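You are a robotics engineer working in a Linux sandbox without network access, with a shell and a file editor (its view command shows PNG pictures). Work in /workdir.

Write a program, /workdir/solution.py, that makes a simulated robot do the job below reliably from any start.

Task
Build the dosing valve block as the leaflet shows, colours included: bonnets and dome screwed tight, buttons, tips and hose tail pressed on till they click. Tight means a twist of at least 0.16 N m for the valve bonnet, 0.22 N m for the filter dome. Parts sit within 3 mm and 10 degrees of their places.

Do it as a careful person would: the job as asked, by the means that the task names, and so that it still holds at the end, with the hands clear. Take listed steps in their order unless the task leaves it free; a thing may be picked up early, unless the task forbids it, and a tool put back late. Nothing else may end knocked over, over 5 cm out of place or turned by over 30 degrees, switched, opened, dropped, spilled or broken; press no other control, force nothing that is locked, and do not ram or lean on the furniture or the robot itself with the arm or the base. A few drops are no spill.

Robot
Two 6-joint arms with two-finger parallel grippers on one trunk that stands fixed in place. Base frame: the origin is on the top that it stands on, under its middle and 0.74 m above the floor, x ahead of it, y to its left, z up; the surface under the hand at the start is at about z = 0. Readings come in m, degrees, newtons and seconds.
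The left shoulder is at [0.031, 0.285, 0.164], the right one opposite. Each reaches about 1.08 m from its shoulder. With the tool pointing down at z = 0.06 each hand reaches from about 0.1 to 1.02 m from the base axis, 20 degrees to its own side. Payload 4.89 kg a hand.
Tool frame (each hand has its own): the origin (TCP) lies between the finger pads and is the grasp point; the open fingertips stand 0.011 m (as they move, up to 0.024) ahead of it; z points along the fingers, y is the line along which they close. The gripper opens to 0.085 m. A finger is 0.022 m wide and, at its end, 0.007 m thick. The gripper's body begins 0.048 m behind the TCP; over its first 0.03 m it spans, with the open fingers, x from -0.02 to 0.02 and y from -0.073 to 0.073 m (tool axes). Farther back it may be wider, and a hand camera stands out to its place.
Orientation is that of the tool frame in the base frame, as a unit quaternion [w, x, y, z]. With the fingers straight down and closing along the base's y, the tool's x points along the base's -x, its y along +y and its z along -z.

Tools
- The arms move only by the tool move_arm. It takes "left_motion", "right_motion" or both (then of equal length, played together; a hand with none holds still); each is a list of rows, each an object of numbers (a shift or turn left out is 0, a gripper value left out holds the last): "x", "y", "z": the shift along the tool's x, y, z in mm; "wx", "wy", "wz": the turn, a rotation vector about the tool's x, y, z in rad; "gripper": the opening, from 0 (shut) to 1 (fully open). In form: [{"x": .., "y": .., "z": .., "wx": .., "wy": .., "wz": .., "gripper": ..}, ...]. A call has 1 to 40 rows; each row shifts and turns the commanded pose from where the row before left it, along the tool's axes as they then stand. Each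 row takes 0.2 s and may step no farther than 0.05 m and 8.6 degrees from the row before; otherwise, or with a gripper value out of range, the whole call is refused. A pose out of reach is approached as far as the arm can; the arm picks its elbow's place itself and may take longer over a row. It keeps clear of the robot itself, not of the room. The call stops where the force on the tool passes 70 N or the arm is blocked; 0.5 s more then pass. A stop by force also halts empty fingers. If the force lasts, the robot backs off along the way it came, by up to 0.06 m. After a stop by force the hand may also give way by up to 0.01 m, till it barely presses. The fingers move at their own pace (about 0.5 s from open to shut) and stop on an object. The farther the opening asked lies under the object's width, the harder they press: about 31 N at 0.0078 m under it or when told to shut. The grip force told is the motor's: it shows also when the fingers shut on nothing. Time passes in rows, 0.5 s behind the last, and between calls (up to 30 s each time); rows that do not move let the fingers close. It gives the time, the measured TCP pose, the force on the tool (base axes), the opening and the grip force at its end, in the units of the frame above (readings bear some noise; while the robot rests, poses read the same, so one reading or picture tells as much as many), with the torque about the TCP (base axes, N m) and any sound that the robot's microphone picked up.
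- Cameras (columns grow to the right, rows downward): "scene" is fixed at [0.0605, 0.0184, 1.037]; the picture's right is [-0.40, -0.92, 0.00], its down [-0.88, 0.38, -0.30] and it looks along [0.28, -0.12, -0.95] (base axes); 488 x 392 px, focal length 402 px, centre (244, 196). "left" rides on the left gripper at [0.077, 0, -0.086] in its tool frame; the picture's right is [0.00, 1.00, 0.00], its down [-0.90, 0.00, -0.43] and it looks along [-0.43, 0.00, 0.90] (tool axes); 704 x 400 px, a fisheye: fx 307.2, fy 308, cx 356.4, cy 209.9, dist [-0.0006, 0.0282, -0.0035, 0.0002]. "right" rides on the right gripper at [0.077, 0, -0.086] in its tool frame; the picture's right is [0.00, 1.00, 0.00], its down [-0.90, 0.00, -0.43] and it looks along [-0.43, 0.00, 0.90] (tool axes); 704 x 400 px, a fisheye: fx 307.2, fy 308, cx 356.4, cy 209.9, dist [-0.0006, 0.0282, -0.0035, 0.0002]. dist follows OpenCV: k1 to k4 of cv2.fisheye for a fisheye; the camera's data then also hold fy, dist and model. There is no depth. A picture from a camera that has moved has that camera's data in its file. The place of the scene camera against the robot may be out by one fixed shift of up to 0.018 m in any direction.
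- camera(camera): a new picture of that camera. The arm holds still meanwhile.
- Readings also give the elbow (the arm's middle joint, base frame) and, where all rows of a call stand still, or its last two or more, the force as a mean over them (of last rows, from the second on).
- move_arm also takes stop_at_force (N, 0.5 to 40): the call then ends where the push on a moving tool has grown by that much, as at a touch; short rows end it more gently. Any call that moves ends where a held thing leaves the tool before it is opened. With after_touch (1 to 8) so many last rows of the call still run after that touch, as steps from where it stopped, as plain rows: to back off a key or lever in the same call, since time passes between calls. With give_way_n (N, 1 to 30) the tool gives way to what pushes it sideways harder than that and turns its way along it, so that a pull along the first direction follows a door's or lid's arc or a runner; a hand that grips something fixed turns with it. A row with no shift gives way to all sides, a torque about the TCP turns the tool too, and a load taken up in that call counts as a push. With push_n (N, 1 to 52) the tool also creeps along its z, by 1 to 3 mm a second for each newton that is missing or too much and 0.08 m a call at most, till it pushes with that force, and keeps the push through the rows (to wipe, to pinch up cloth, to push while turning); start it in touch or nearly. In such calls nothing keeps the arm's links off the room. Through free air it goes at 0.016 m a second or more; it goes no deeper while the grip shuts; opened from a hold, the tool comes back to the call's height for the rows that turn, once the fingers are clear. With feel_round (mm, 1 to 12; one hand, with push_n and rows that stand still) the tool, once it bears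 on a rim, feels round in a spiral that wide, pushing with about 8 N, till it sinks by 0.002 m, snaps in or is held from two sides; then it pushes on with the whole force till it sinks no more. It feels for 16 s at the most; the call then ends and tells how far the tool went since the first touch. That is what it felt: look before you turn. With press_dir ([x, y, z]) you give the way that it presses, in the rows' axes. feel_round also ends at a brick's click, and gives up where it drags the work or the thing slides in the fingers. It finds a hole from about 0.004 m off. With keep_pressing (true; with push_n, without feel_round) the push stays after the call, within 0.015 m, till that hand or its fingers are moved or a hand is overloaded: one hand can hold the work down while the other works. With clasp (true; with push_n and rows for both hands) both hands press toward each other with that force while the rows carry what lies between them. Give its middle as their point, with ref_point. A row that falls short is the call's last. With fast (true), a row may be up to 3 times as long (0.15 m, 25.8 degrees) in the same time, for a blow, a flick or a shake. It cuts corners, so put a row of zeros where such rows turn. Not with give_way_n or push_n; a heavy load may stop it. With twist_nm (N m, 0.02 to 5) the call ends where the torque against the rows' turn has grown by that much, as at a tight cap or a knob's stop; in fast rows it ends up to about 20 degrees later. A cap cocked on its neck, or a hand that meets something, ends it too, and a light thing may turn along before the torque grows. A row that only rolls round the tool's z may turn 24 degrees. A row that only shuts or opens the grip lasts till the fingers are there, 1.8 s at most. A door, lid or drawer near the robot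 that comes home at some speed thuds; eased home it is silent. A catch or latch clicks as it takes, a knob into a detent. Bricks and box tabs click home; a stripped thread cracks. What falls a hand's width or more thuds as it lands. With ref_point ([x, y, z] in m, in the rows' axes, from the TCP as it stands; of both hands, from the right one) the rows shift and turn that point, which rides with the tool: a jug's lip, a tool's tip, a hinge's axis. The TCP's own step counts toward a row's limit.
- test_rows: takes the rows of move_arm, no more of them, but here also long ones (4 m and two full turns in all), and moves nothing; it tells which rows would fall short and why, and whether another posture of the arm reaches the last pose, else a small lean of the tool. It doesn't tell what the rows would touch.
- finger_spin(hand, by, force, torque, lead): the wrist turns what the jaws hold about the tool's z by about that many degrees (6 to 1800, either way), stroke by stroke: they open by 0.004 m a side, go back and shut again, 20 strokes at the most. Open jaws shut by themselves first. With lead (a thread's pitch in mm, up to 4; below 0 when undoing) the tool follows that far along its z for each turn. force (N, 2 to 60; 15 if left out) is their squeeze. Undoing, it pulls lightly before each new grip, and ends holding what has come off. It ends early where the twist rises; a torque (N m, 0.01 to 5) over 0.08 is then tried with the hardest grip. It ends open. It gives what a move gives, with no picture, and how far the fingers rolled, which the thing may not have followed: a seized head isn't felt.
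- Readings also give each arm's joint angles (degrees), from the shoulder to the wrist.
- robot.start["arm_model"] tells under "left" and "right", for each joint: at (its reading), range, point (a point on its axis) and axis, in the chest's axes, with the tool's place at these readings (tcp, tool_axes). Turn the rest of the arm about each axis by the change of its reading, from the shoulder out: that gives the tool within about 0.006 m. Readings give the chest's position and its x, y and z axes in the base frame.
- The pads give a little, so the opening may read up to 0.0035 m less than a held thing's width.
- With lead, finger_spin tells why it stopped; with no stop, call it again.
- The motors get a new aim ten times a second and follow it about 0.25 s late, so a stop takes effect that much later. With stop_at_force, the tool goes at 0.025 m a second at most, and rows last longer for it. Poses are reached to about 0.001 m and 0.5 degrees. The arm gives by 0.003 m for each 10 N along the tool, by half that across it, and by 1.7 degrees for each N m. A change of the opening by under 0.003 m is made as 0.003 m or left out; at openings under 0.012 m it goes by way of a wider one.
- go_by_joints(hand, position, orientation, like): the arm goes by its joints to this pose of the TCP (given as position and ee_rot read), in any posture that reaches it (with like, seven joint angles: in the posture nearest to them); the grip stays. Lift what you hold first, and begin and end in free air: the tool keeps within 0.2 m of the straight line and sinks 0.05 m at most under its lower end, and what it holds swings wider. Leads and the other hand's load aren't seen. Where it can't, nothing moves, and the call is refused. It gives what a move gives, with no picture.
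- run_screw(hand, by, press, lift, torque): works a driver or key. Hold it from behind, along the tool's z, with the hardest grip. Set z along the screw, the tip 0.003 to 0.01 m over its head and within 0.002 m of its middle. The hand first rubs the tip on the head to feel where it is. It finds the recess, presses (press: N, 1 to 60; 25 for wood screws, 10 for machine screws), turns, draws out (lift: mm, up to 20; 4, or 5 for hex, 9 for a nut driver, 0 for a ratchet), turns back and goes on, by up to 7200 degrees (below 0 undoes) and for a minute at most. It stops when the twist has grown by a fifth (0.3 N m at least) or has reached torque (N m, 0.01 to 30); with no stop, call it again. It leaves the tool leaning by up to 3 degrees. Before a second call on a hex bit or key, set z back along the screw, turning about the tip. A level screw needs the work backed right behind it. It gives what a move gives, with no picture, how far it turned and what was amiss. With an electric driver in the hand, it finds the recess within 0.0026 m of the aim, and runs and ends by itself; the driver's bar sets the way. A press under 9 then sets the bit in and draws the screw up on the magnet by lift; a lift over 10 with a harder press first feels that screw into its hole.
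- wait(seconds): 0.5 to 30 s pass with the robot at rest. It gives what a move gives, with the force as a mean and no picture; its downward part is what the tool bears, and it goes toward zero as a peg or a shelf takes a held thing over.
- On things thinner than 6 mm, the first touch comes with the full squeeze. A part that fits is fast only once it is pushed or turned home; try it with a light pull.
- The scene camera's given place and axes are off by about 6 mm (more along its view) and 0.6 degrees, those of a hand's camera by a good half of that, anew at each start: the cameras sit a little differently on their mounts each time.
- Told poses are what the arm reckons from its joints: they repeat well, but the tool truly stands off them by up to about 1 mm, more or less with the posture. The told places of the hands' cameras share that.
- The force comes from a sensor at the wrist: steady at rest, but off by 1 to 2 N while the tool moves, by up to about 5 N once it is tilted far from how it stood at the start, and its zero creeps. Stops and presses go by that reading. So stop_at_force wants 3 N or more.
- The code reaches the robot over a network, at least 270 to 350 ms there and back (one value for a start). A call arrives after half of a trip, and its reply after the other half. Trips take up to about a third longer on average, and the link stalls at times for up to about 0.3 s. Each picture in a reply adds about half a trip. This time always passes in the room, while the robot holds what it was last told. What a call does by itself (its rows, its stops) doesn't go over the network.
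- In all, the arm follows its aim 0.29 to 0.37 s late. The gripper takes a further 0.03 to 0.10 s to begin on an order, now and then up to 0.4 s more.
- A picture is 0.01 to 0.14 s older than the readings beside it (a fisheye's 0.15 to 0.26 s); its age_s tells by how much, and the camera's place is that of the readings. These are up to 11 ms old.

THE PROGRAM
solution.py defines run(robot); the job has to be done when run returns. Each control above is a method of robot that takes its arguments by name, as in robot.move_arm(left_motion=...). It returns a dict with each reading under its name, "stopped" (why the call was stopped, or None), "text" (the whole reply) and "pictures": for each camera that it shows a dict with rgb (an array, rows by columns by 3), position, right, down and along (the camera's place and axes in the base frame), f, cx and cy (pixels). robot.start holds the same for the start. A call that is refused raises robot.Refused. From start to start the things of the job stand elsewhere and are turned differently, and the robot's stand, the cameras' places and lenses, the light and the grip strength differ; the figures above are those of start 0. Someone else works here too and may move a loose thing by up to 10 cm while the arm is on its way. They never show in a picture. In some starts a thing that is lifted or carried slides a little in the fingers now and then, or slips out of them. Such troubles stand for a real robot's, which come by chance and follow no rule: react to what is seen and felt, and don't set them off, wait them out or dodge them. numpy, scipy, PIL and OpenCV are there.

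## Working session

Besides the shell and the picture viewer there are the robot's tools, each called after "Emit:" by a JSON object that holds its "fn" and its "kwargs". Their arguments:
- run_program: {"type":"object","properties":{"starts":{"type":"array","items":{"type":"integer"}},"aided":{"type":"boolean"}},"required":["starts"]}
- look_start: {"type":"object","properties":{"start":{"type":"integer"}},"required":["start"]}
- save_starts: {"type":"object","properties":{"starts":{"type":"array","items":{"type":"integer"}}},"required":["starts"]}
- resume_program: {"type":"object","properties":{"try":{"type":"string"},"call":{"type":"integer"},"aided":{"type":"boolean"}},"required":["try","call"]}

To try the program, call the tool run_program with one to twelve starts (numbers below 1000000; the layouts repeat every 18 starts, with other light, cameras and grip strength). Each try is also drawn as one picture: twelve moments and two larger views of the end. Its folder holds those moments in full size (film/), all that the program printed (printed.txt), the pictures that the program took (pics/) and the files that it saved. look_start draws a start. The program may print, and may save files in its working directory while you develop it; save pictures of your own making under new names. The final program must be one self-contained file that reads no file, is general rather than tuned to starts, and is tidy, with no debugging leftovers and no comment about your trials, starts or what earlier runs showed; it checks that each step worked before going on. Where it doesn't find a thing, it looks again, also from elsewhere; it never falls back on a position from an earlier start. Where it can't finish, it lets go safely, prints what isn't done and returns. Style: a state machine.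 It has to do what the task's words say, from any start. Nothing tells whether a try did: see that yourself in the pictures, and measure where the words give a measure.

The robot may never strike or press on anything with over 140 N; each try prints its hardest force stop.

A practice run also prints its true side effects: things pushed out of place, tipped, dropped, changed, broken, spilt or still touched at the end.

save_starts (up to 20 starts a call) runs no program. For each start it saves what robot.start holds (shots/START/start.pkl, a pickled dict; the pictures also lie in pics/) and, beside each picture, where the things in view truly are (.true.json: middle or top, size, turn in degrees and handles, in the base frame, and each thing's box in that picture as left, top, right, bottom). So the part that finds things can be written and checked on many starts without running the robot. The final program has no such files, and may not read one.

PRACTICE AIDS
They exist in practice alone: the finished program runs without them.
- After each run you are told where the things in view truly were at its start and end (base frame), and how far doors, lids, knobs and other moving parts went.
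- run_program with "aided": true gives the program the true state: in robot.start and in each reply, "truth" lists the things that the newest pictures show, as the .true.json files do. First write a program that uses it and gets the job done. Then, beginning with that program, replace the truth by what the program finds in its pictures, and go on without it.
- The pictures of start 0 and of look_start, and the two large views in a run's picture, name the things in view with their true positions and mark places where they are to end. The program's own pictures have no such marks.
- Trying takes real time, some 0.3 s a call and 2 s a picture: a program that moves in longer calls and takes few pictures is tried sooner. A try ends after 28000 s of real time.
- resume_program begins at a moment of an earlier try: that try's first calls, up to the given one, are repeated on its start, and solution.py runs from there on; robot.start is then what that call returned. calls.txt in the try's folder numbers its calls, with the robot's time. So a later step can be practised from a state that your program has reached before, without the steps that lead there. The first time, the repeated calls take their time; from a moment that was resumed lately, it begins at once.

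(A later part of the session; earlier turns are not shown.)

```bash
cd /workdir && cat src/i_planning.py src/d_shapes.py
```

```text
# ---------------------------------------------------------------- planning

TOUCH = 0.7             # the least room that a planned pose leaves
HOVER = 45.0            # over a grasp
CLEAR = 22.0            # of a held part over the rim that it is to pass
TALLEST = 92.0          # what a loose part may reach over the table
SHOVE = 25.0
HEADINGS = np.arange(-210, 211, 15)


@dataclass
class Grasp:
    arm: Arm
    pose: Pose          # where the jaws close
    hold: Hold
    opening: float      # with which they come down
    held: Thing         # the part in the tool's frame
    goal: Pose = None   # where the part is let go
    staged: bool = False    # whether that is a spot on the mat, from where it is taken anew

    @property
    def width(self):
        return self.hold.width

    @property
    def by_the_ends(self):
        return abs(self.held.axis[1]) > 0.7

    @property
    def slant(self):
        """The tilt of the tool at which the part is upright."""
        return float(np.degrees(np.arctan2(self.held.axis[0], -self.held.axis[2])))

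    @property
    def rights(self):
        """Whether the arm can tilt the part upright."""
        return not self.by_the_ends and -62 < self.slant < 72

    def pose_for(self, centre, heading, tilt):
        """The tool pose that brings the part's middle to a point."""
        pose = Pose(centre, heading, tilt)
        return pose.shifted(-pose.R @ self.held.centre)


class Planner:
    """Chooses poses and ways that keep the arms off the bench, the given things and each other.

    shake adds that much chance to the costs, so that a new try differs from the last.
    """

    def __init__(self, bench, arms, things, shake=0.0):
        self.bench, self.arms, self.things = bench, arms, things
        self.centres = np.array([thing.centre for thing in things]).reshape(-1, 1, 3)
        self.reaches = np.array([thing.shape.reach for thing in things])
        self.resting = {arm: arm_balls(arm.side, arm.rest) for arm in arms}
        self.shake, self.dice = shake, np.random.default_rng(int(shake))

    def room(self, arm, pose, gap, held=None):
        """The least distance of the hand and what it holds from anything, less a margin for the bulk."""
        limbs = arm_balls(arm.side, pose)
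        if limbs is None or arm.bars(pose):
            return -np.inf
        hand = [finger_balls(round(min(gap, FULL_GAP), 1)), HAND_BODY + [0, 0, 0, 5]] + ([held.balls()] if held else [])
        hand = carried(np.vstack(hand), pose)
        balls = np.vstack([hand, limbs[:-8] + [0, 0, 0, 10]])
        points, radii = balls[:, :3], balls[:, 3]
        near = (np.linalg.norm(points - self.centres, axis=-1) - radii).min(axis=1) - self.reaches < 15
        solids = self.bench.solids + [thing for thing, is_near in zip(self.things, near) if is_near]
        other = next(balls for owner, balls in self.resting.items() if owner is not arm)
        return min(gap_between(limbs, other) - 30, gap_between(hand, limbs[-8:]) - 14,
                   *((solid.distance(points) - radii).min() for solid in solids))

    def route(self, arm, goal, gap, held=None):
        """The stops of a free way up, across and down to a pose; None if there is none."""
        if arm.bars(goal):
            return None
        start, hub = arm.pose, Pose(np.array([330.0, 170 * arm.side, 0]))
        height = max(start.p[2], goal.p[2])
        if np.linalg.norm((goal.p - start.p)[:2]) > 40:
            hang = np.linalg.norm(held.centre) + held.shape.reach if held else 0
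            height = max(height, self.bench.table + TALLEST + max(hang, fingertip(0)))
        for margin in (10, 3):
            for via in ([], [replace(start, tilt=0), replace(goal, tilt=0)], [hub]):
                for lift in (0, 20, 45, 80, 130):
                    stops = [pose.at_height(height + lift) for pose in (start, *via, goal)]
                    poses = stops[:1] + [pose for a, b in zip(stops, stops[1:]) for pose in eased(a, b, 16)]
                    if all(self.room(arm, pose, gap, held) > margin for pose in poses):
                        return stops + [goal]
        return None

    def viewpoints(self, arm, thing, direction):
        """Free poses from which the camera sees a thing from about this direction, the best first."""
        options = []
        for heading, tilt in product(HEADINGS[::2], (-25, -12, 0, 14, 28, 45, 62)):
            pose = Pose(thing.centre, heading, tilt)
            miss = angle_between(pose.R @ arm.camera.told_R[:, 2], -direction)
            cost = miss + 0.05 * abs(heading - arm.pose.heading) + 0.04 * abs(heading) + 0.05 * abs(tilt)
            options += [(cost + 0.3 * more, pose.shifted(pose.R @ [-6, 0, -24 - thing.shape.reach - more]))
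                        for more in (0, 25, 60, 110)]
        for _, pose in sorted(options, key=lambda option: option[0]):
            eye = pose.p + pose.R @ arm.camera.told_p
            if (self.bench.in_sight(eye, thing.centre)
                    and all(self.room(arm, pose.shifted(rise * UP), FULL_GAP) > 6 for rise in (0, 25))):
                yield pose

    def grasps(self, thing, choices, cost_of):
        """The free ones of the given ways to take a thing, the best first; cost_of may rule one out by None."""
        queue = [(cost + self.shake * self.dice.random(), k, 0, grasp) for k, (cost, grasp) in enumerate(choices)]
        heapq.heapify(queue)
        whole = Planner(self.bench, self.arms, self.things + [thing])
        while queue:
            cost, k, stage, grasp = heapq.heappop(queue)
            arm, pose = grasp.arm, grasp.pose
            if stage == 0:
                more = cost_of(grasp)
            elif stage == 1:
                free = (all(whole.room(arm, pose.shifted(rise * UP), grasp.opening) > TOUCH for rise in (0, 15, HOVER))
                        and whole.room(arm, pose, grasp.width + 3) > -0.5
                        and self.room(arm, pose.at_height(190), grasp.opening) > 20)
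                more = sum(12 * (self.room(arm, pose, grasp.opening + wider) < TOUCH) for wider in (3, 6)) if free else None
            else:
                yield grasp
                continue
            if more is not None:
                heapq.heappush(queue, (cost + more, k, stage + 1, grasp))

    def above_ground(self, pose, width):
        """The pose, raised so far that the fingertips clear the ground."""
        corners = carried(lattice([-11, 11], [-width / 2 - 3, width / 2 + 3], [fingertip(width)], 0), pose)[:, :3]
        return pose.shifted(max(0, (self.bench.ground(corners) + TOUCH + 0.2 - corners[:, 2]).max()) * UP)

    def ways_across(self, thing):
        """Poses at which the pads close on enough of a thing's sides, each with its cost."""
        hold = HOLDS[thing.shape.name]
        plumb = abs(thing.axis[2]) > 0.99
        headings = HEADINGS if plumb else heading_of(thing.axis) + np.arange(-360, 361, 180)
        tilts = (0, 12, -12, 25, -25, 40, 55, -45, 65) if plumb else range(-60, 71, 5)
        if thing.shape is GASKET and thing.at(0)[2] - self.bench.ground(thing.centre) > 3:
            # Its wall is taken between the rails on which it lies.
            headings = self.bench.block.heading + np.array([-105, -90, -75, 75, 90, 105])
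        shifts = [(0, 0), (3, 0), (6, 0)] if plumb else list(product(np.arange(-12, 13, 2.0), (0, 3)))
        band = np.array([thing.at(height) for height in np.arange(hold.low + 0.25, hold.high, 0.5)])
        tip = fingertip(hold.width)
        for heading, tilt in product(headings[abs(headings) < 235], tilts):
            aimed = Pose(thing.at(hold.height), heading, tilt)
            R = aimed.R
            aimed = self.above_ground(aimed.shifted(R @ [0, hold.beside, hold.depth - tip]), hold.width)
            for slide, rise in shifts:
                pose = aimed.shifted(slide * thing.axis + rise * UP)
                x, _, z = ((band - pose.p) @ R).T
                contact = 0.5 * ((abs(x) < 10) & (z < tip - 0.8)).sum()
                if contact >= min(4.5, 0.5 * (hold.high - hold.low)):
                    cost = 2.5 * max(0, 10 - contact) + (2 if plumb else 0.4) * abs(slide) + 2 * rise
                    yield cost, pose, hold, thing.held_at(pose)

    def ways_along(self, thing):
        """Poses at which the pads close on the ends of a lying thing, each with its cost."""
        shape = thing.shape
        hold = Hold(shape.height, 0, shape.height, shape.height / 2, 0)
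        headings = heading_of(thing.axis) + np.arange(-270, 271, 180)
        for heading, tilt, depth in product(headings[abs(headings) < 235], range(-40, 41, 10), (0.8, 0.3, -0.2)):
            pose = Pose(thing.centre, heading, tilt)
            pose = self.above_ground(pose.shifted(pose.R[:, 2] * (depth * shape.radius - fingertip(hold.width))), hold.width)
            yield 80 - 20 * depth, pose, hold, thing.held_at(pose)

    def choices(self, thing):
        """The conceivable ways to take a thing, each with its cost."""
        ways = list(self.ways_across(thing))
        if thing.shape.name in REVERSIBLE and thing.lean > 30:
            ways += self.ways_across(thing.flipped())
        elif 80 < thing.lean < 100:
            ways += self.ways_along(thing)
        return [(cost + 0.08 * abs(pose.heading) + 4 * (12 - spare) + 10 * arm.parked
                 + 0.1 * max(0, -arm.side * (pose.p[1] + 30)), Grasp(arm, pose, hold, hold.width + spare, held))
                for (cost, pose, hold, held), arm, spare in product(ways, self.arms, (12, 7))]

    def cost_to_right(self, grasp):
        if not grasp.rights:
            return None
        tilt, slant = grasp.pose.tilt, grasp.slant
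        return abs(tilt) if abs(slant - tilt) < 10 else ((tilt - 15) ** 2 + (slant - 10) ** 2) / 100

    def cost_to_fit(self, grasp, step):
        """None where the fingers are in the way, or where a part to be screwed isn't held along the tool."""
        if not grasp.rights or (step.torque and abs(grasp.slant) > 13):
            return None
        pose = grasp.pose_for(step.thing(self.bench.block, step.caught).centre, 0, grasp.slant)
        balls = carried(finger_balls(round(grasp.width, 1)), pose)
        below = [thing for thing in self.things if np.linalg.norm(thing.centre - pose.p) < 70]
        if min((solid.distance(balls[:, :3]) - balls[:, 3]).min() for solid in
               (self.bench.steps[-1], *self.bench.bosses, *below)) < TOUCH:
            return None
        return self.cost_to_right(grasp)

    def way_in(self, grasp, step):
        """The pose at which a grasp has brought its part far enough into its place; None if there is none."""
        centre, width = step.thing(self.bench.block, step.caught).centre, grasp.width
        for heading in sorted(HEADINGS, key=lambda heading: abs(heading) + 0.3 * abs(heading - grasp.pose.heading)):
            pose = grasp.pose_for(centre, heading, grasp.slant)
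            if all(self.room(grasp.arm, pose.shifted(rise * UP), gap) > TOUCH for rise, gap in (
                    (0, width), (0, width + 8), (20, width + 8), (step.rim - step.caught + 50, width))):
                return pose
        return None

    def free_spots(self, near):
        """Points on the mat with room around them."""
        x, y = np.meshgrid(np.arange(-200.0, 51, 10), np.arange(-360.0, 361, 10))
        points = self.bench.block.point(x.ravel(), y.ravel(), MAT_HEIGHT - BLOCK_HEIGHT)
        solids = [*self.bench.steps[1:], *self.bench.fixtures, self.bench.stands, self.bench.bystanders, *self.things]
        room = np.min([solid.distance(points + 10 * UP) for solid in solids], axis=0)
        costs = np.where(room > 34, np.linalg.norm(points - near, axis=1) - 8 * np.minimum(room, 55), np.inf)
        while np.isfinite(costs.min()):
            spot = points[costs.argmin()]
            yield spot
            costs[np.linalg.norm(points - spot, axis=1) < 50] = np.inf

    def ways_down(self, grasp, upright):
        """Poses that stand or lay the held part on the mat, each with the part as it then rests."""
        tilt = grasp.slant
        if not upright:
            tilt = grasp.pose.tilt if grasp.by_the_ends else min(wrap(tilt + np.array([-90, 90])), key=abs)
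        headings = sorted(HEADINGS[::2], key=lambda heading: abs(heading - grasp.pose.heading) + 0.5 * abs(heading))
        for spot in islice(self.free_spots(grasp.pose.p), 6):
            for heading in headings:
                rested = resting(grasp.held.shape, spot, Pose(spot, heading, tilt).R @ grasp.held.axis)
                pose = grasp.pose_for(rested.centre, heading, tilt)
                if all(self.room(grasp.arm, pose.shifted((rise + 1.5) * UP), grasp.width + wider) > TOUCH
                       for rise, wider in ((0, 0), (0, 10), (HOVER + 40, 10))):
                    yield pose, rested
                    if upright:
                        break

    def plan(self, thing, step, regrasps=2):
        """A grasp that fits the thing, or else sets it down so that it can be fitted; None if there is none."""
        choices = self.choices(thing)
        for grasp in islice(self.grasps(thing, choices, lambda grasp: self.cost_to_fit(grasp, step)), 20):
            goal = self.way_in(grasp, step)
            if goal:
                return replace(grasp, goal=goal)
        for more, upright in product(range(regrasps), (True, False)):
            if upright and thing.shape.name in TOPPLING or not upright and step.torque and not more:
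                continue
            cost_of = self.cost_to_right if upright else lambda grasp: 0.5 * abs(grasp.pose.tilt)
            ways = ((grasp, *way) for grasp in islice(self.grasps(thing, choices, cost_of), 20)
                    for way in self.ways_down(grasp, upright))
            for grasp, goal, rested in islice(ways, 4 if more or upright else 14):
                if self.plan(rested, step, more):
                    return replace(grasp, goal=goal, staged=True)
        return None

    def shoves(self, thing):
        """Ways to push a thing into the open with shut fingers, the best first: the arm, from where and to where."""
        bench, options = self.bench, []
        foot = np.append(thing.centre[:2], bench.ground(thing.centre))
        solids = [*(step for step in bench.steps if step.distance(step.centre * [1, 1, 0] + (foot[2] + 1) * UP) < 0),
                  *bench.fixtures, bench.stands, bench.bystanders, *self.things]
        for heading in heading_of(thing.axis) + np.arange(0, 360, 30):
            path = thing.centre + np.outer(np.arange(10, SHOVE + 1, 5), level(heading))
            room = np.min([solid.distance(path) for solid in solids], axis=0)
            if room.min() > thing.shape.radius:
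                lengthwise = abs(level(heading) @ thing.axis)
                options.append((self.shake * self.dice.random() - min(room[-1], 45) - 25 * lengthwise, heading))
        for (_, heading), arm in product(sorted(options), self.arms):
            way = level(heading)
            for tilt, turn, rise in product((0, 30, 50), sorted(HEADINGS[::2], key=abs)[:7], (1, 5, 9.5)):
                pose = Pose(foot, turn, tilt)
                pose = self.above_ground(pose.shifted(-fingertip(0) * pose.R[:, 2]), 0).shifted(rise * UP)
                poses = [pose.shifted(along * way) for along in np.arange(-thing.shape.reach - 26, 0, 3)]
                depths = np.array([(balls[:, 3] - thing.distance(balls[:, :3])).max()
                                   for balls in (carried(finger_balls(0), pose) for pose in poses)])
                if depths[0] < -3 and depths.max() > 3:
                    touch = poses[np.argmax(depths > 0)]
                    start, end = touch.shifted(-9 * way), touch.shifted(SHOVE * way)
                    passed = [start.shifted(HOVER * UP), start, *eased(start, end, 8), end.shifted(HOVER * UP)]
                    if all(self.room(arm, pose, 0) > TOUCH for pose in passed):
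                        yield arm, start, end
                        break


# ---------------------------------------------------------------- turned shapes

class Shape:
    """A turned part. Its profile runs from the foot's middle round to the top's middle.

    Each row holds a radius, a height and the paint of the stretch that begins there:
    "" where its colour tells nothing, None where its edges tell nothing either.
    par is the share of its outline that a picture usually bears out.
    """

    def __init__(self, name, paint, profile, par=0.7):
        self.name, self.par = name, par
        self.corners = np.array([row[:2] for row in profile], float)
        self.paints = [row[2] for row in profile[:-1]]
        self.radius, self.height = self.corners.max(axis=0)
        self.paint = paint
        self.sections = np.array([(max(a[0], b[0]), a[1], b[1])
                                  for a, b in zip(self.corners, self.corners[1:]) if b[1] > a[1]]).reshape(-1, 3)
        self.bore, self.reach = self.corners[:, 0].min(), np.hypot(self.radius, self.height / 2)
        self.solid = np.zeros((1000, 400), np.uint8)
        cv2.fillPoly(self.solid, [np.round(10 * self.corners + [0, 100]).astype(np.int32)], 1)
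        self.solid = cv2.erode(self.solid, np.ones((5, 5), np.uint8))
        self.looks = {}

    def shows(self, points, eye):
        """Which points of the surface the part doesn't hide itself."""
        walk = points[:, None] + unit(eye - points)[:, None] * np.arange(0.8, 75, 0.8)[:, None]
        out = np.minimum(10 * np.hypot(walk[..., 0], walk[..., 1]), 399).astype(int)
        return ~self.solid[np.clip(10 * walk[..., 2] + 100, 0, 999).astype(int), out].any(axis=1)

    def look(self, eye_out, eye_up):
        """The outline (points, tangents) and the faces (points, paints) seen from the +x side."""
        slant = round(np.degrees(np.arctan2(eye_out, eye_up - self.height / 2)) / 4)
        far = round(6 * np.log(np.hypot(eye_out, eye_up - self.height / 2)))
        if (slant, far) not in self.looks:
            eye = np.exp(far / 6) * about_y(4 * slant + 0.1)[:, 2] + self.height / 2 * UP
            self.looks[slant, far] = (*self.outline(eye), *self.faces(eye))
        return self.looks[slant, far]

    def outline(self, eye):
        stretches = np.diff(self.corners, axis=0)
        normals = unit(stretches[:, ::-1] * [1, -1])
        spacing = max(1.6, self.radius / 7)
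        points, tangents = [], []
        for k, (r, z) in enumerate(self.corners[1:-1], start=1):
            if None in self.paints[k - 1:k + 1]:
                continue
            turn = np.linspace(0, 2 * np.pi, max(int(2 * np.pi * r / spacing), 8), endpoint=False)
            below, above = (n[0] * (eye[0] * np.cos(turn) - r) + n[1] * (eye[2] - z) > 0
                            for n in normals[k - 1:k + 1])
            crease = normals[k - 1] @ normals[k] < 0.5 or self.paints[k - 1] != self.paints[k]
            turn = turn[(below != above) | (below & crease)]
            points.append(round_axis(r, turn, z))
            tangents.append(round_axis(1, turn + np.pi / 2, 0))
        for corner, stretch, normal, paint in zip(self.corners, stretches, normals, self.paints):
            count = int(np.linalg.norm(stretch) / spacing)
            if normal[0] < 0.05 or not count or paint is None:
                continue
            r, z = (corner + ((np.arange(count) + 0.5) / count)[:, None] * stretch).T
            cosine = (r - normal[1] / normal[0] * (eye[2] - z)) / eye[0]
            r, z, cosine = (a[abs(cosine) < 1] for a in (r, z, cosine))
            for turn in (np.arccos(cosine), -np.arccos(cosine)):
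                points.append(round_axis(r, turn, z))
                tangents.append(unit(round_axis(stretch[0], turn, stretch[1])))
        points, tangents = np.vstack(points), np.vstack(tangents)
        shown = self.shows(points, eye)
        return points[shown], tangents[shown]

    def faces(self, eye):
        stretches = np.diff(self.corners, axis=0)
        areas = np.cumsum(np.linalg.norm(stretches, axis=1) * (self.corners[:-1, 0] + self.corners[1:, 0]))
        along = np.interp((np.arange(200) + 0.5) / 200, np.append(0, areas) / areas[-1], np.arange(len(self.corners)))
        k, turn = along.astype(int), 2.39996 * np.arange(200)
        r, z = (self.corners[k] + (along - k)[:, None] * stretches[k]).T
        points = round_axis(r, turn, z)
        facing = (unit(round_axis(stretches[k, 1], turn, -stretches[k, 0])) * unit(eye - points)).sum(axis=1)
        paints = np.array([paint or "" for paint in self.paints])[k]
        shown = (facing > 0.3) & self.shows(points, eye) & (paints != "")
        return points[shown], paints[shown]


def round_axis(radius, turn, height):
    return np.stack(np.broadcast_arrays(radius * np.cos(turn), radius * np.sin(turn), height + 0.0), axis=-1)


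@dataclass(eq=False)
class Thing:
    """A shape at a place: the middle of its length, and the way from its foot to its top."""
    shape: Shape
    centre: np.ndarray
    axis: np.ndarray
    score: float = 0.0

    def at(self, height):
        """The point on the axis at this height over the foot."""
        return self.centre + (height - self.shape.height / 2) * self.axis

    def seen_from(self, eye):
        foot = self.at(0)
        up = (eye - foot) @ self.axis
        out = eye - foot - up * self.axis + 1e-6
        axes = np.array([unit(out), np.cross(self.axis, unit(out)), self.axis])
        edges, tangents, faces, paints = self.shape.look(np.linalg.norm(out), up)
        return foot + edges @ axes, tangents @ axes, foot + faces @ axes, paints

    @property
    def lean(self):
        return angle_between(self.axis, UP)

    def distance(self, points):
        d = points - self.at(0)
        along = (d @ self.axis)[..., None]
        out = np.sqrt(np.maximum((d * d).sum(axis=-1, keepdims=True) - along ** 2, 0))
        radius, low, high = self.shape.sections.T
        outside = np.maximum(out - radius, self.shape.bore - out if self.shape.bore else -np.inf)
        return corner_distance(outside, np.maximum(low - along, along - high)).min(axis=-1)

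    def balls(self):
        heights = np.linspace(0.15, 0.85, 4) * self.shape.height
        return np.array([[*self.at(height), np.hypot(self.shape.radius, heights[0])] for height in heights])

    def held_at(self, pose):
        """This thing in the frame of a tool."""
        return replace(self, centre=(self.centre - pose.p) @ pose.R, axis=self.axis @ pose.R)

    def carried_by(self, pose):
        """This thing of a tool's frame in the base frame."""
        return replace(self, centre=pose.R @ self.centre + pose.p, axis=pose.R @ self.axis)

    def flipped(self):
        return replace(self, axis=-self.axis)

    def sinks_into(self, other):
        core = self.balls()[:, :3]
        return (other.distance(core) + self.distance(core)).min() < -2 or other.distance(core).min() < 0

    def overlaps(self, other):
        return self.sinks_into(other) or other.sinks_into(self) or np.linalg.norm(self.centre - other.centre) < 8

    def beats(self, other):
        """Whether this is the better of two matches of the same part."""
        return other.shape is self.shape and self.score >= other.score and self.overlaps(other)
```

```bash
cd /workdir && cat src/c_camera.py src/f_block.py; cat dev.py lib.py sm.py lg.py pm.py
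```

```text
# ---------------------------------------------------------------- pictures

OPPONENTS = np.float32([[1, -0.5, -0.5], [0, 0.866, -0.866], [1 / 3, 1 / 3, 1 / 3]])
# A paint's hue, the tolerance of that hue and the least colour strength.
HUES = {"red": (5, 11, 0.6), "orange": (31, 7, 0.65), "yellow": (53, 8, 0.6), "brass": (50, 9, 0.55),
        "green": (130, 16, 0.33), "teal": (178, 13, 0.33), "blue": (213, 13, 0.45),
        "purple": (279, 20, 0.33), "wood": (36, 16, 0.33)}
# A colourless paint's range of lightness, as a logarithm against the block's grey.
GREYS = {"white": (0.1, 9), "grey": (-0.6, 0.3), "steel": (-1.2, 9), "black": (-9, -0.5), "dark": (-9, -0.4)}


def camera_axes(picture):
    u, _, vt = np.linalg.svd(np.column_stack([picture[key] for key in ("right", "down", "along")]))
    return u @ vt


def ramp(value, zero, one):
    return np.clip((value - zero) / (one - zero), 0, 1)


class Camera:
    """A hand camera: its place on the tool as told and as calibrated, and its colour cast."""

    def __init__(self, picture, tool_p, tool_R):
        self.told_R = tool_R.T @ camera_axes(picture)
        self.told_p = tool_R.T @ (1000 * np.array(picture["position"]) - tool_p)
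        self.error = np.zeros(6)        # a shift and a turn in the tool frame
        self.offset = np.zeros(3)       # how far the arm truly stands off its told poses
        self.white = np.full(3, 4.8)    # the logarithm of what the block's grey reads


class View:
    """One picture of a hand camera, with the pose of the tool that it was taken from."""

    def __init__(self, camera, picture, tool_p, gap):
        self.camera, self.told_p, self.gap = camera, tool_p, gap
        self.tool_R = camera_axes(picture) @ camera.told_R.T
        self.focal = np.array([picture["f"], picture["fy"]])
        self.centre = np.array([picture["cx"], picture["cy"]])
        self.lens = picture["dist"]
        self.rgb = np.asarray(picture["rgb"], np.uint8)
        self.size = np.array(self.rgb.shape[1::-1])
        self.update()

    def update(self):
        """Takes over the camera's newest calibration."""
        camera, self.maps = self.camera, {}
        self.tool_p = self.told_p + camera.offset
        self.eye = self.tool_p + self.tool_R @ (camera.told_p + camera.error[:3])
        self.R = self.tool_R @ rotation(camera.error[3:]) @ camera.told_R

    def project(self, points):
        local = (points - self.eye) @ self.R
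        out = np.hypot(local[..., 0], local[..., 1]) + 1e-9
        angle = np.arctan2(out, local[..., 2])
        square, k = angle * angle, self.lens
        bent = angle * (1 + square * (k[0] + square * (k[1] + square * (k[2] + square * k[3]))))
        return local[..., :2] * (bent / out)[..., None] * self.focal + self.centre

    def sees(self, points):
        """Which points are inside the picture and not behind the gripper."""
        pixels = self.project(points)
        seen = ((pixels > 5) & (pixels < self.size - 6)).all(axis=-1)
        seen &= np.linalg.norm(pixels - self.size / 2, axis=-1) < self.size[0] / 2 - 12
        eye, rays = (self.eye - self.tool_p) @ self.tool_R, (points - self.eye) @ self.tool_R
        g, t = self.gap / 2, fingertip(self.gap)
        for low, high in (([-11, g - 0.3, -60], [11, g + 14, t]),
                          ([-14, g + 2, -90], [14, g + 28, t - 40]),
                          ([-19, 0, -120], [19, 0.5 * g + 52, -46])):
            for flip in ([1, 1, 1], [1, -1, 1]):
                seen &= ~ray_hits_box(eye * flip, rays * flip, low, high)
        return seen

    def map(self, name):
        """The picture's tones, its edges ("grain") or its likeness to a paint, kept as integers."""
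        if name not in self.maps:
            if name == "tone":
                values = cv2.GaussianBlur(np.sqrt(self.rgb + np.float32(8)), (0, 0), 0.7)
            else:
                values = self.grain() if name == "grain" else self.likeness(name)
            self.maps[name] = (1000 * values).astype(np.int16)
        return self.maps[name]

    def read(self, name, pixels):
        flat = np.asarray(pixels, np.float32).reshape(len(pixels), -1, 2)
        values = cv2.remap(self.map(name), flat, None, cv2.INTER_LINEAR)
        return values.reshape(pixels.shape[:-1] + values.shape[2:]) / np.float32(1000)

    def grain(self):
        """The direction of the edges as a vector of the doubled angle, and how clear they are."""
        gx = cv2.Sobel(self.map("tone"), cv2.CV_32F, 1, 0, scale=1 / 8000)
        gy = cv2.Sobel(self.map("tone"), cv2.CV_32F, 0, 1, scale=1 / 8000)
        xx, yy, xy = (gx * gx).sum(axis=2), (gy * gy).sum(axis=2), (gx * gy).sum(axis=2)
        return np.dstack([xx - yy, 2 * xy, xx + yy]) / (xx + yy + 0.17 ** 2)[..., None]

    def likeness(self, paint):
        logs = np.log(cv2.GaussianBlur(self.rgb, (3, 3), 0.6) + np.float32(8)) - np.float32(self.camera.white)
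        warm, green, light = cv2.split(cv2.transform(logs, OPPONENTS))
        strength, hue = cv2.cartToPolar(warm, green, angleInDegrees=True)
        if paint in HUES:
            middle, width, least = HUES[paint]
            return ramp(np.abs(wrap(hue - middle)), 1.6 * width, width) * ramp(strength, 0.7 * least, least)
        darkest, lightest = GREYS[paint]
        like = ramp(light, darkest - 0.3, darkest) * ramp(light, lightest + 0.3, lightest)
        if paint == "steel":
            glitter = np.abs(light - cv2.GaussianBlur(light, (0, 0), 2.5))
            like *= ramp(cv2.GaussianBlur(glitter, (0, 0), 2), 0.04, 0.12)
        return like if paint == "dark" else like * ramp(strength, 0.32, 0.2)

    def support(self, points, tangents, shifts):
        """How well the picture's edges follow an outline (-1 to 1), for each shifted copy of it."""
        dx, dy = unit(self.project(points + 0.1 * tangents) - self.project(points)).T
        grain = self.read("grain", self.project(points + shifts[:, None]))
        return (grain[..., 0] * (dy * dy - dx * dx) - grain[..., 1] * 2 * dx * dy).mean(axis=1)

    def find_edges(self, points, tangents, reach):
        """Looks across each piece of outline for an edge, up to reach pixels away.

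        Gives how far off it lies, whether there is one, and how that distance
        changes as the point moves.
        """
        pixels = self.project(points)
        slopes = np.stack([self.project(points + 0.1 * e) - pixels for e in np.eye(3)], axis=1) / 0.1
        normals = unit(np.einsum("nk,nkc->nc", tangents, slopes))[:, ::-1] * [1, -1]
        steps = np.arange(-reach - 1, reach + 1.01, 0.5)
        tones = self.read("tone", pixels[:, None] + steps[:, None] * normals[:, None])
        contrast = np.linalg.norm(tones[:, 2:] - tones[:, :-2], axis=-1)
        before, here, after, steps = contrast[:, :-2], contrast[:, 1:-1], contrast[:, 2:], steps[2:-2]
        peaks = (here >= before) & (here > after) & (here > 0.12)
        best = np.argmax(peaks * np.sqrt(here) * np.exp(-0.8 * (steps / reach) ** 2), axis=1)
        before, here, after, found = (a[np.arange(len(best)), best] for a in (before, here, after, peaks))
        offsets = steps[best] + 0.25 * np.clip((before - after) / (before - 2 * here + after - 1e-9), -1, 1)
        return offsets, found, np.einsum("nkc,nc->nk", slopes, normals)


def robust_step(slopes, offsets, scale, spread, strayed):
    """The change of parameters that best explains the offsets, given their prior spread."""
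    step = np.zeros(len(spread))
    stiffness = np.diag(1 / np.asarray(spread, float) ** 2)
    for _ in range(5):
        weights = 1 / (1 + ((offsets - slopes @ step) / scale) ** 2)
        step = np.linalg.solve(slopes.T @ (slopes * weights[:, None]) + stiffness,
                               slopes.T @ (weights * offsets) - stiffness @ strayed)
    return step


# ---------------------------------------------------------------- the block and its surroundings

BLOCK_HEIGHT, MAT_HEIGHT = 43.0, 9.0
PITCH = 90.0                    # between the bosses
FRONT = -52.0                   # the row of holes, from the bosses
LEFT, MIDDLE, RIGHT = PITCH, 0.0, -PITCH
LEAFLET_WIDTH, LEAFLET_DEPTH, LEAFLET_HEIGHT = 420.0, 184.0, 262.0


def boss(bore, height, ring=None):
    return Shape("boss", ring, [
        (0, -1, None), (28, -1, None), (28, 0, ring and ""), (26, 0, ring), (20.4, 0, ring and ""),
        (17, 0, None), (17, height, None), (bore + 1, height, ""), (bore, height, ""), (bore, height - 2, None),
        (0, height - 2, None)])


def hole(radius):
    return Shape("hole", None, [(0, -1, None), (radius + 2, -1, None), (radius + 2, 0, ""), (radius, 0, "dark"),
                                (0, 0, None)])


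LANDMARKS = [(boss(10.7, 18), 0, LEFT), (boss(11.4, 16, "blue"), 0, MIDDLE), (boss(11.4, 16, "red"), 0, RIGHT),
             (hole(6), FRONT, LEFT), (hole(7.5), FRONT, MIDDLE), (hole(7.5), FRONT, RIGHT)]


@dataclass(frozen=True)
class Block:
    """The block's frame: its origin lies on the top face under the middle boss, x points away."""
    origin: np.ndarray
    heading: float

    @property
    def R(self):
        return about_z(self.heading)

    def point(self, x, y, z=0.0):
        return np.stack(np.broadcast_arrays(x, y, z), axis=-1) @ self.R.T + self.origin

    def local(self, points):
        return (points - self.origin) @ self.R

    def box(self, low, high):
        low, high = np.array(low, float), np.array(high, float)
        return Box(self.point(*(low + high) / 2), self.R, (high - low) / 2)

    @property
    def marks(self):
        return [Thing(shape, self.point(x, y, shape.height / 2), UP, 1.0) for shape, x, y in LANDMARKS]

    def seen_from(self, eye):
        return [np.concatenate(column) for column in zip(*(mark.seen_from(eye) for mark in self.marks))]


class Landmarks(Thing):
    """The block's bosses and holes as one thing, whose axis is the block's x."""

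    @property
    def block(self):
        return Block(self.centre, heading_of(self.axis))

    def seen_from(self, eye):
        return self.block.seen_from(eye)


class Plan:
    """A grid of points on the table, and what the pictures show there."""

    STEP = 3.0

    def __init__(self, views, height_at, seen=None):
        xs, ys = np.arange(30, 760, self.STEP), np.arange(-600, 600, self.STEP)
        self.points = np.stack([*np.meshgrid(xs, ys, indexing="ij"), np.zeros((len(xs), len(ys)))], axis=-1)
        self.points[..., 2] = height_at(self.points)
        self.sights = []
        for view in views:
            sparse = self.points[::3, ::3]
            weight = view.sees(sparse) * (300 / np.linalg.norm(sparse - view.eye, axis=-1)) ** 4
            if seen:
                weight *= seen(view.eye, sparse)
            weight = cv2.erode(np.float32(weight).repeat(3, 0).repeat(3, 1), np.ones((3, 3)))
            self.sights.append((view, np.float32(view.project(self.points)), weight[:len(xs), :len(ys)]))
        self.total = sum(weight for _, _, weight in self.sights) + 0.02

    def mean(self, value):
        return sum(value(view, pixels) * weight for view, pixels, weight in self.sights) / self.total

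    def paint(self, paint):
        return self.mean(lambda view, pixels: view.read(paint, pixels))

    def clutter(self):
        """How much the edges round each point run in all directions, unlike those of a straight border."""
        def measure(view, pixels):
            a, b, clear = cv2.split(cv2.GaussianBlur(view.read("grain", pixels), (0, 0), 5 / self.STEP))
            return clear - np.hypot(a, b)
        clutter = self.mean(measure)
        return clutter - cv2.medianBlur(np.uint8(255 * clutter.clip(0, 1)), 41) / 255

    def peaks(self, values, least, apart, most):
        values, found = values.copy(), []
        while len(found) < most and values.max() > least:
            i, j = np.unravel_index(values.argmax(), values.shape)
            found.append(self.points[i, j])
            cv2.circle(values, (int(j), int(i)), int(apart / self.STEP), 0, -1)
        return found


class Relief:
    """Things of one height that stand on the marked cells of a plan."""

    def __init__(self, plan, cells, top):
        self.corner, self.top = plan.points[0, 0, :2], top
        self.away = Plan.STEP * (ndimage.distance_transform_edt(~cells) - 0.5) if cells.any() else 999.0 + cells

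    def distance(self, points):
        cells = np.moveaxis(points[..., :2] - self.corner, -1, 0) / Plan.STEP
        away = ndimage.map_coordinates(self.away, cells.reshape(2, -1), order=1, mode="nearest")
        return np.hypot(np.maximum(away.reshape(cells.shape[1:]), 0), np.maximum(points[..., 2] - self.top, 0))


def find_block(views):
    """Finds the blue and the red ring a pitch apart; None if they don't show."""
    plan = Plan(views, lambda points: BLOCK_HEIGHT)
    radius = plan.STEP * np.hypot(*np.mgrid[-12:13, -12:13])
    ring, beside = abs(radius - 23) < 4, (radius < 15) | (abs(radius - 33) < 3)
    kernel = ring / ring.sum() - beside / beside.sum()
    blues, reds = (plan.peaks(cv2.filter2D(plan.paint(paint), -1, kernel), 0.15, 30, 4) for paint in ("blue", "red"))
    for blue in blues:
        for red in reds:
            if abs(np.linalg.norm(blue - red) - PITCH) < 9:
                return Block(blue, heading_of(blue - red) - 90)
    return None


def sight_marks(view, block):
    """Where the block's marks show, by a wide search: points, their offsets in pixels, and the slopes of these."""
    grid = np.mgrid[-18:18.1, -18:18.1].reshape(2, -1).T
    for mark in block.marks:
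        points, tangents, _, _ = mark.seen_from(view.eye)
        seen, ray = view.sees(points), mark.centre - view.eye
        if seen.mean() > 0.6:
            across = unit([np.cross(ray, view.R[:, 0]), np.cross(ray, np.cross(ray, view.R[:, 0]))])
            best = grid[view.support(points[seen], tangents[seen], grid @ across).argmax()]
            scale = view.focal[0] / np.linalg.norm(ray)
            yield np.array([mark.centre] * 2), scale * best, scale * across, 2


def sight_edges(view, block, reach):
    """The same for the edges that lie near the marks' outlines, with the number of points that were tried."""
    points, tangents, _, _ = block.seen_from(view.eye)
    seen = view.sees(points)
    if seen.any():
        offsets, found, slopes = view.find_edges(points[seen], tangents[seen], reach)
        yield points[seen][found], offsets[found], slopes[found], seen.sum()


def calibrate(camera, views, block):
    """Fits the camera's mounting and the block's pose to the pictures; None if they don't agree."""
    camera.error, camera.offset = np.zeros(6), np.zeros(3)
    spread, strayed = np.array([5, 5, 5, 1, 1, 1, 10, 10, 10, 4]), np.zeros(10)
    for reach in (None, None, 5, 4, 3, 2, 2):
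        slopes, offsets, count = [], [], 0
        for view in views:
            view.update()
            for points, offset, slope, tried in sight_edges(view, block, reach) if reach else sight_marks(view, block):
                turns = [np.radians(np.cross(points - pivot, slope)) for pivot in (view.eye, block.origin)]
                slopes.append(np.hstack([-slope @ view.tool_R, -turns[0] @ view.tool_R, slope, turns[1][:, 2:]]))
                offsets.append(offset)
                count += tried
        if count < 16:
            return None
        offsets = np.concatenate(offsets)
        step = robust_step(np.vstack(slopes), offsets, reach / 4 if reach else 3, spread, strayed)
        strayed += step
        camera.error = strayed[:6].copy()
        block = Block(block.origin + step[6:9], block.heading + step[9])
    return block if (np.abs(offsets) < 0.8).sum() > 0.7 * count else None


def balance_white(camera, views, block):
    x, y = np.meshgrid(np.arange(-60.0, 21, 8), [-55.0, -45, -35, 35, 45, 55])
    points = block.point(x.ravel(), y.ravel())
    tones = np.vstack([view.read("tone", view.project(points))[view.sees(points)] for view in views])
    camera.white = 2 * np.log(np.median(tones, axis=0))


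def find_leaflet(views, block):
    """The frame in the middle of the leaflet's foot, found by its two slanting sides."""
    slope, shifts = np.array([LEAFLET_DEPTH, 0, LEAFLET_HEIGHT]), np.arange(-90, 90.1, 1.5)
    sides = np.vstack([np.outer(np.linspace(0.03, 0.55, 20), slope) + [0, y, 0]
                       for y in (-LEAFLET_WIDTH / 2, LEAFLET_WIDTH / 2)])
    best, found = -np.inf, None
    for back in np.arange(86, 117, 5.0):
        for turn in np.arange(-4.5, 4.6, 1.5):
            foot = Block(block.point(back, 0, -BLOCK_HEIGHT), block.heading + turn)
            points, moves = foot.point(*sides.T), np.outer(shifts, foot.R[:, 1])
            total = np.zeros(len(shifts))
            for view in views:
                shown = view.sees(points)
                if shown.any():
                    total += shown.sum() * view.support(points[shown], foot.R @ unit(slope), moves)
            if total.max() > best:
                best, found = total.max(), Block(foot.origin + moves[total.argmax()], foot.heading)
    return found


class Bench:
    """What stays put: the table, the block on its mat and the leaflet."""

    def __init__(self, block, leaflet):
        self.block, self.leaflet = block, leaflet
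        self.table = block.origin[2] - BLOCK_HEIGHT
        self.steps = [block.box([-230, -390, -60], [80, 390, MAT_HEIGHT - BLOCK_HEIGHT]),
                      block.box([-82, -148, -60], [42, 148, -30]),
                      block.box([-70, -125, -60], [30, 125, 0])]
        lean = np.degrees(np.arctan2(LEAFLET_DEPTH, LEAFLET_HEIGHT))
        length = np.hypot(LEAFLET_DEPTH, LEAFLET_HEIGHT)
        panel_R = leaflet.R @ about_y(lean)
        self.panel = Box(leaflet.origin + panel_R @ [30, 0, length / 2], panel_R,
                         np.array([33, LEAFLET_WIDTH / 2 + 2, length / 2 + 4]))
        self.top = Box(np.array([0, 0, self.table - 100]), np.eye(3), np.array([3000, 3000, 100]))
        self.bosses = [Post(block.point(0, y, height), 15.8) for y, height in ((LEFT, 18), (MIDDLE, 16), (RIGHT, 16))]
        self.fixtures = [self.panel, leaflet.box([0, -LEAFLET_WIDTH / 2, 0], [LEAFLET_DEPTH, LEAFLET_WIDTH / 2, 10]),
                         *self.bosses, *(Post(SHOULDER * [1, side, 1] + 70 * UP, 80) for side in (1, -1)),
                         Post(np.array([-20.0, 0, 900]), 70)]
        self.stands = self.bystanders = None

    @property
    def solids(self):
        return [self.top, *self.steps, *self.fixtures, self.stands, self.bystanders]

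    def find_props(self, views):
        """Notes the parts' wooden stands, and what is larger and warm in colour, as things to keep off."""
        plan = Plan(views, lambda points: self.ground(points) + 11, self.in_sight)
        wood, orange = plan.paint("wood") > 0.4, plan.paint("orange") > 0.6
        on_mat = self.ground(plan.points) > self.table
        stands = wood & on_mat & ~ndimage.binary_dilation(orange, iterations=2)
        large = ndimage.binary_opening(ndimage.binary_fill_holes(wood | orange) & ~on_mat, np.ones((9, 9)))
        self.stands = Relief(plan, ndimage.binary_fill_holes(stands), self.table + MAT_HEIGHT + 12.5)
        self.bystanders = Relief(plan, ndimage.binary_dilation(large, iterations=3), self.table + 95)

    def open_ground(self, points):
        """Which points lie where a part may be found."""
        x, y, _ = np.moveaxis(self.block.local(points), -1, 0)
        free = (x < 230) & (abs(y) < 500) & (self.bystanders.distance(points) > 5)
        for _, mark_x, mark_y in LANDMARKS:
            free &= np.hypot(x - mark_x, y - mark_y) > 12
        for solid in self.fixtures:
            free &= solid.distance(points) > 5
        return free

    def ground(self, points):
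        """The height of what lies under the points."""
        height = np.full(points.shape[:-1], self.table)
        for step in self.steps:
            inside = (np.abs((points - step.centre) @ step.R) < step.half)[..., :2].all(axis=-1)
            height = np.where(inside, step.centre[2] + step.half[2], height)
        return height

    def in_sight(self, eye, points):
        """Which points neither the block nor the leaflet hides from an eye."""
        hidden = np.False_
        for box in (self.steps[-1], self.panel):
            hidden = hidden | ray_hits_box((eye - box.centre) @ box.R, (points - eye) @ box.R, 1 - box.half, box.half - 1)
        return ~hidden
import sys,os,pickle,glob,json,time
import numpy as np
np.set_printoptions(suppress=True,linewidth=200,precision=2)
LOG=None
def log(*a):
    global LOG
    if LOG is None: LOG=open('log.txt','w')
    print(*a,file=LOG,flush=True)
class Rec:
    """wraps the robot: logs calls and saves pictures"""
    def __init__(s,robot): s.r=robot; s.start=robot.start; s.Refused=robot.Refused; s.last=robot.start; s.n=0; s.calls=0; s.tag=''; s.t0=time.time()
    def _note(s,name,kw,r):
        s.calls+=1
        if 'left_position' in r: s.last=r
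        h=kw.get('hand') or ('left' if 'left_motion' in kw else 'right')
        if name=='test_rows' and 'every row' not in r['text']: log(f'#{s.calls} TEST',r['text'][:300])
        if name in('camera','test_rows'): return
        o={k:v for k,v in kw.items() if not k.endswith('motion') and k!='hand'}
        extra=[l for l in r.get('text','').split('\n') if l.strip() and not any(l.startswith(p) for p in('time_s','left_','right_','chest'))]
        extra=[l for l in extra if 'joints allow' not in l and not l.startswith('stopped')]; st=(r['stopped'] or '').replace('the force on the tool changed by as much as was asked','TOUCH').split('; the commanded')[0]
        log(f"#{s.calls} {time.time()-s.t0:.0f}/{r['time_s']:.0f}s {name[:6]} {h[0]}",np.round(np.array(r[h+'_position'])*1000,1),'F',np.round(r[h+'_force'],1),'Tz %.2f'%r[h+'_wrist_torque'][2],'g %.1f/%.0f'%(r[h+'_finger_gap']*1000,r[h+'_gripper_force']),o or '',st,' | '.join(extra)[:400])
    def camera(s,camera):
        r=s.r.camera(camera=camera); s.n+=1; s._note('camera',{},r)
        pickle.dump((camera,r['pictures'][camera],{k:v for k,v in s.last.items() if k not in('pictures','truth')},s.tag,r.get('truth')),open(f'p{s.n:03d}.pkl','wb')); log(f'#{s.calls} pic {s.n}',s.tag); return r
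    def __getattr__(s,name):
        f=getattr(s.r,name)
        def g(**kw):
            r=f(**kw); s._note(name,kw,r); return r
        return g
import glob,pickle,json,os,time,sys
SRC=''.join(open(f).read() for f in sorted(glob.glob('/workdir/src/*.py')))
exec(compile(SRC,'SRC','exec'))
np.set_printoptions(suppress=True,linewidth=200,precision=2)
A=lambda *x:np.array(x,float)
def loadrun(run):
    d=f'/workdir/runs/{run}/'; k=int(run.split('start')[1]); cams={}; vs=[]
    for f in sorted(glob.glob(d+'p[0-9]*.pkl')):
        rec=pickle.load(open(f,'rb')); h,pic,r=rec[:3]
        if h not in cams:
            c=Camera.__new__(Camera); c.told_R=about_y(-25.47)@about_z(90); c.told_p=A(77,0,-86); c.error=np.zeros(6); c.offset=np.zeros(3); c.white=np.full(3,4.8); cams[h]=c
        v=View(cams[h],pic,1000*np.array(r[h+'_position']),1000*r[h+'_finger_gap']); v.tag=rec[3] if len(rec)>3 else ''; v.truth=rec[4] if len(rec)>4 else None; v.h=h; v.n=int(f[-7:-4]); vs.append(v)
    return cams,vs
def crop(v,c,half=28,s=5,things=(),pts=None):
    im=cv2.resize(v.rgb[...,::-1],None,fx=1,fy=1); u=v.project(np.array(c,float)); px=half*307/np.linalg.norm(c-v.eye); k=half*s/px
    M=np.array([[-k,0,half*s+k*u[0]],[0,-k,half*s+k*u[1]]]); o=cv2.warpAffine(im,M,(2*half*s,2*half*s),flags=cv2.INTER_CUBIC)
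    P=[t.seen_from(v.eye)[0] for t in things]+([pts] if pts is not None else [])
    for p in P:
        for q in v.project(p[v.sees(p)])@M[:,:2].T+M[:,2]: cv2.circle(o,tuple(np.round(q).astype(int)),1 if s>3 else 0,(0,255,255),-1)
    return o
def grid(ims,cols,dst='/workdir/v/a.png'):
    from mont import mont
    mont(list(ims),dst,cols,1,rot=False)
"""summary of a run: only the odd steps in full, plus in-hand truth errors"""
import sys,re
for run in sys.argv[1:]:
    L=open(f'/workdir/runs/{run}/log.txt').read().split('\n'); steps=[]; cur=None; n=0
    for l in L:
        m=re.match(r'#(\d+)',l)
        if m:
            n=m.group(1)
            if cur is not None:
                if 'TEST' in l: cur['t']+=' <TEST '+l.split('fall short:')[1][:60]+'>'
                elif 'left the' in l or 'feel_r' in l or 'out of reach' in l or '70 N' in l or 'blocked' in l or 'thud' in l or 'crack' in l:
                    cur['t']+=' <'+re.sub(r'.*?(heard.*|the held.*|feel_r|out of reach|70 N|blocked).*',r'\1',l)[:50]+'>'; cur['odd']=True
        elif l.startswith('== choose') and '{' not in l: cur=dict(t=f'#{n} '+l[10:]+':',odd=False); steps.append(cur)
        elif cur is None: continue
        elif l.startswith('=='):
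            cur['t']+=' '+l.split()[1].upper()[:4]; cur['odd']|='setback' in l
        elif 'block_now' in l:
            if float(l.split('snug')[1].split()[0])<.45: cur['t']+=' '+l.strip(); cur['odd']=True
        else:
            l=re.sub(r' +',' ',re.sub(r'cpu[01]\.\d','',l)).strip().replace('[ ','[').replace(' ]',']').replace('-0. ','0 ').replace('0. ','0 ')
            l=re.sub(r'^(follow|examine) \S+ (hose )?\S+',r'\1',l); l=re.sub(r'^in_place .*?\) ','at ',l)
            cur['t']+=' '+l
    print('=====',run)
    for s in steps:
        if s['odd']: print(s['t'][:2200])
import sys,re
run=sys.argv[1]; L=open(f'/workdir/runs/{run}/log.txt').read().split('\n'); mode=sys.argv[2] if len(sys.argv)>2 else ''
if mode:
    a,b=map(int,mode.split('-')); on=False
    for l in L:
        m=re.match(r'#(\d+)',l)
        if m: on=a<=int(m.group(1))<=b
        if on: print(re.sub(r"\{'stop_at_force': ([\d.]+)\}",r'f\1',l)[:230])
else:
    n=0; out=''
    for l in L:
        m=re.match(r'#(\d+)',l)
        if m:
            n=m.group(1)
            if 'heard' in l or 'left the' in l or 'finger' in l or 'feel' in l: out+=' <'+re.sub(r'.*?(heard.*|the held.*|fingers rolled.*|feel.*)',r'\1',l)[:70]+'>'
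        elif l.startswith('== choose'): print(out); out=f'#{n} '+l[10:]+':'
        elif l.startswith('=='): out+=' '+l.split()[1].upper()[:4]
        else: out+=' '+re.sub(r' +',' ',re.sub(r'cpu0\.\d','',l)).strip()
    print(out)
import sys,pickle,cv2
from mont import mont
def pm(run,ids,dst='v/a.png',cols=4,s=1.6,box=(256,130,456,330)):
    ims=[]
    for i in ids:
        rec=pickle.load(open(f'/workdir/runs/{run}/p{i:03d}.pkl','rb')); im=rec[1]['rgb'][...,::-1]
        if box: im=im[box[1]:box[3],box[0]:box[2]]
        im=cv2.rotate(cv2.resize(im,None,fx=s,fy=s,interpolation=cv2.INTER_CUBIC),cv2.ROTATE_180); cv2.putText(im,f'{i} {rec[3]}',(3,14),0,.45,(0,255,255),1); ims.append(im)
    mont(ims,dst,cols,1,rot=False)
if __name__=='__main__':
    a=sys.argv; kw={}
    if len(a)>3: kw['cols']=int(a[3]); kw['s']=float(a[4])
    if len(a)>5: kw['box']=None if a[5]=='-' else tuple(map(int,a[5].split(',')))
    pm(a[1],[int(i) for i in a[2].split(',')],**kw)
```

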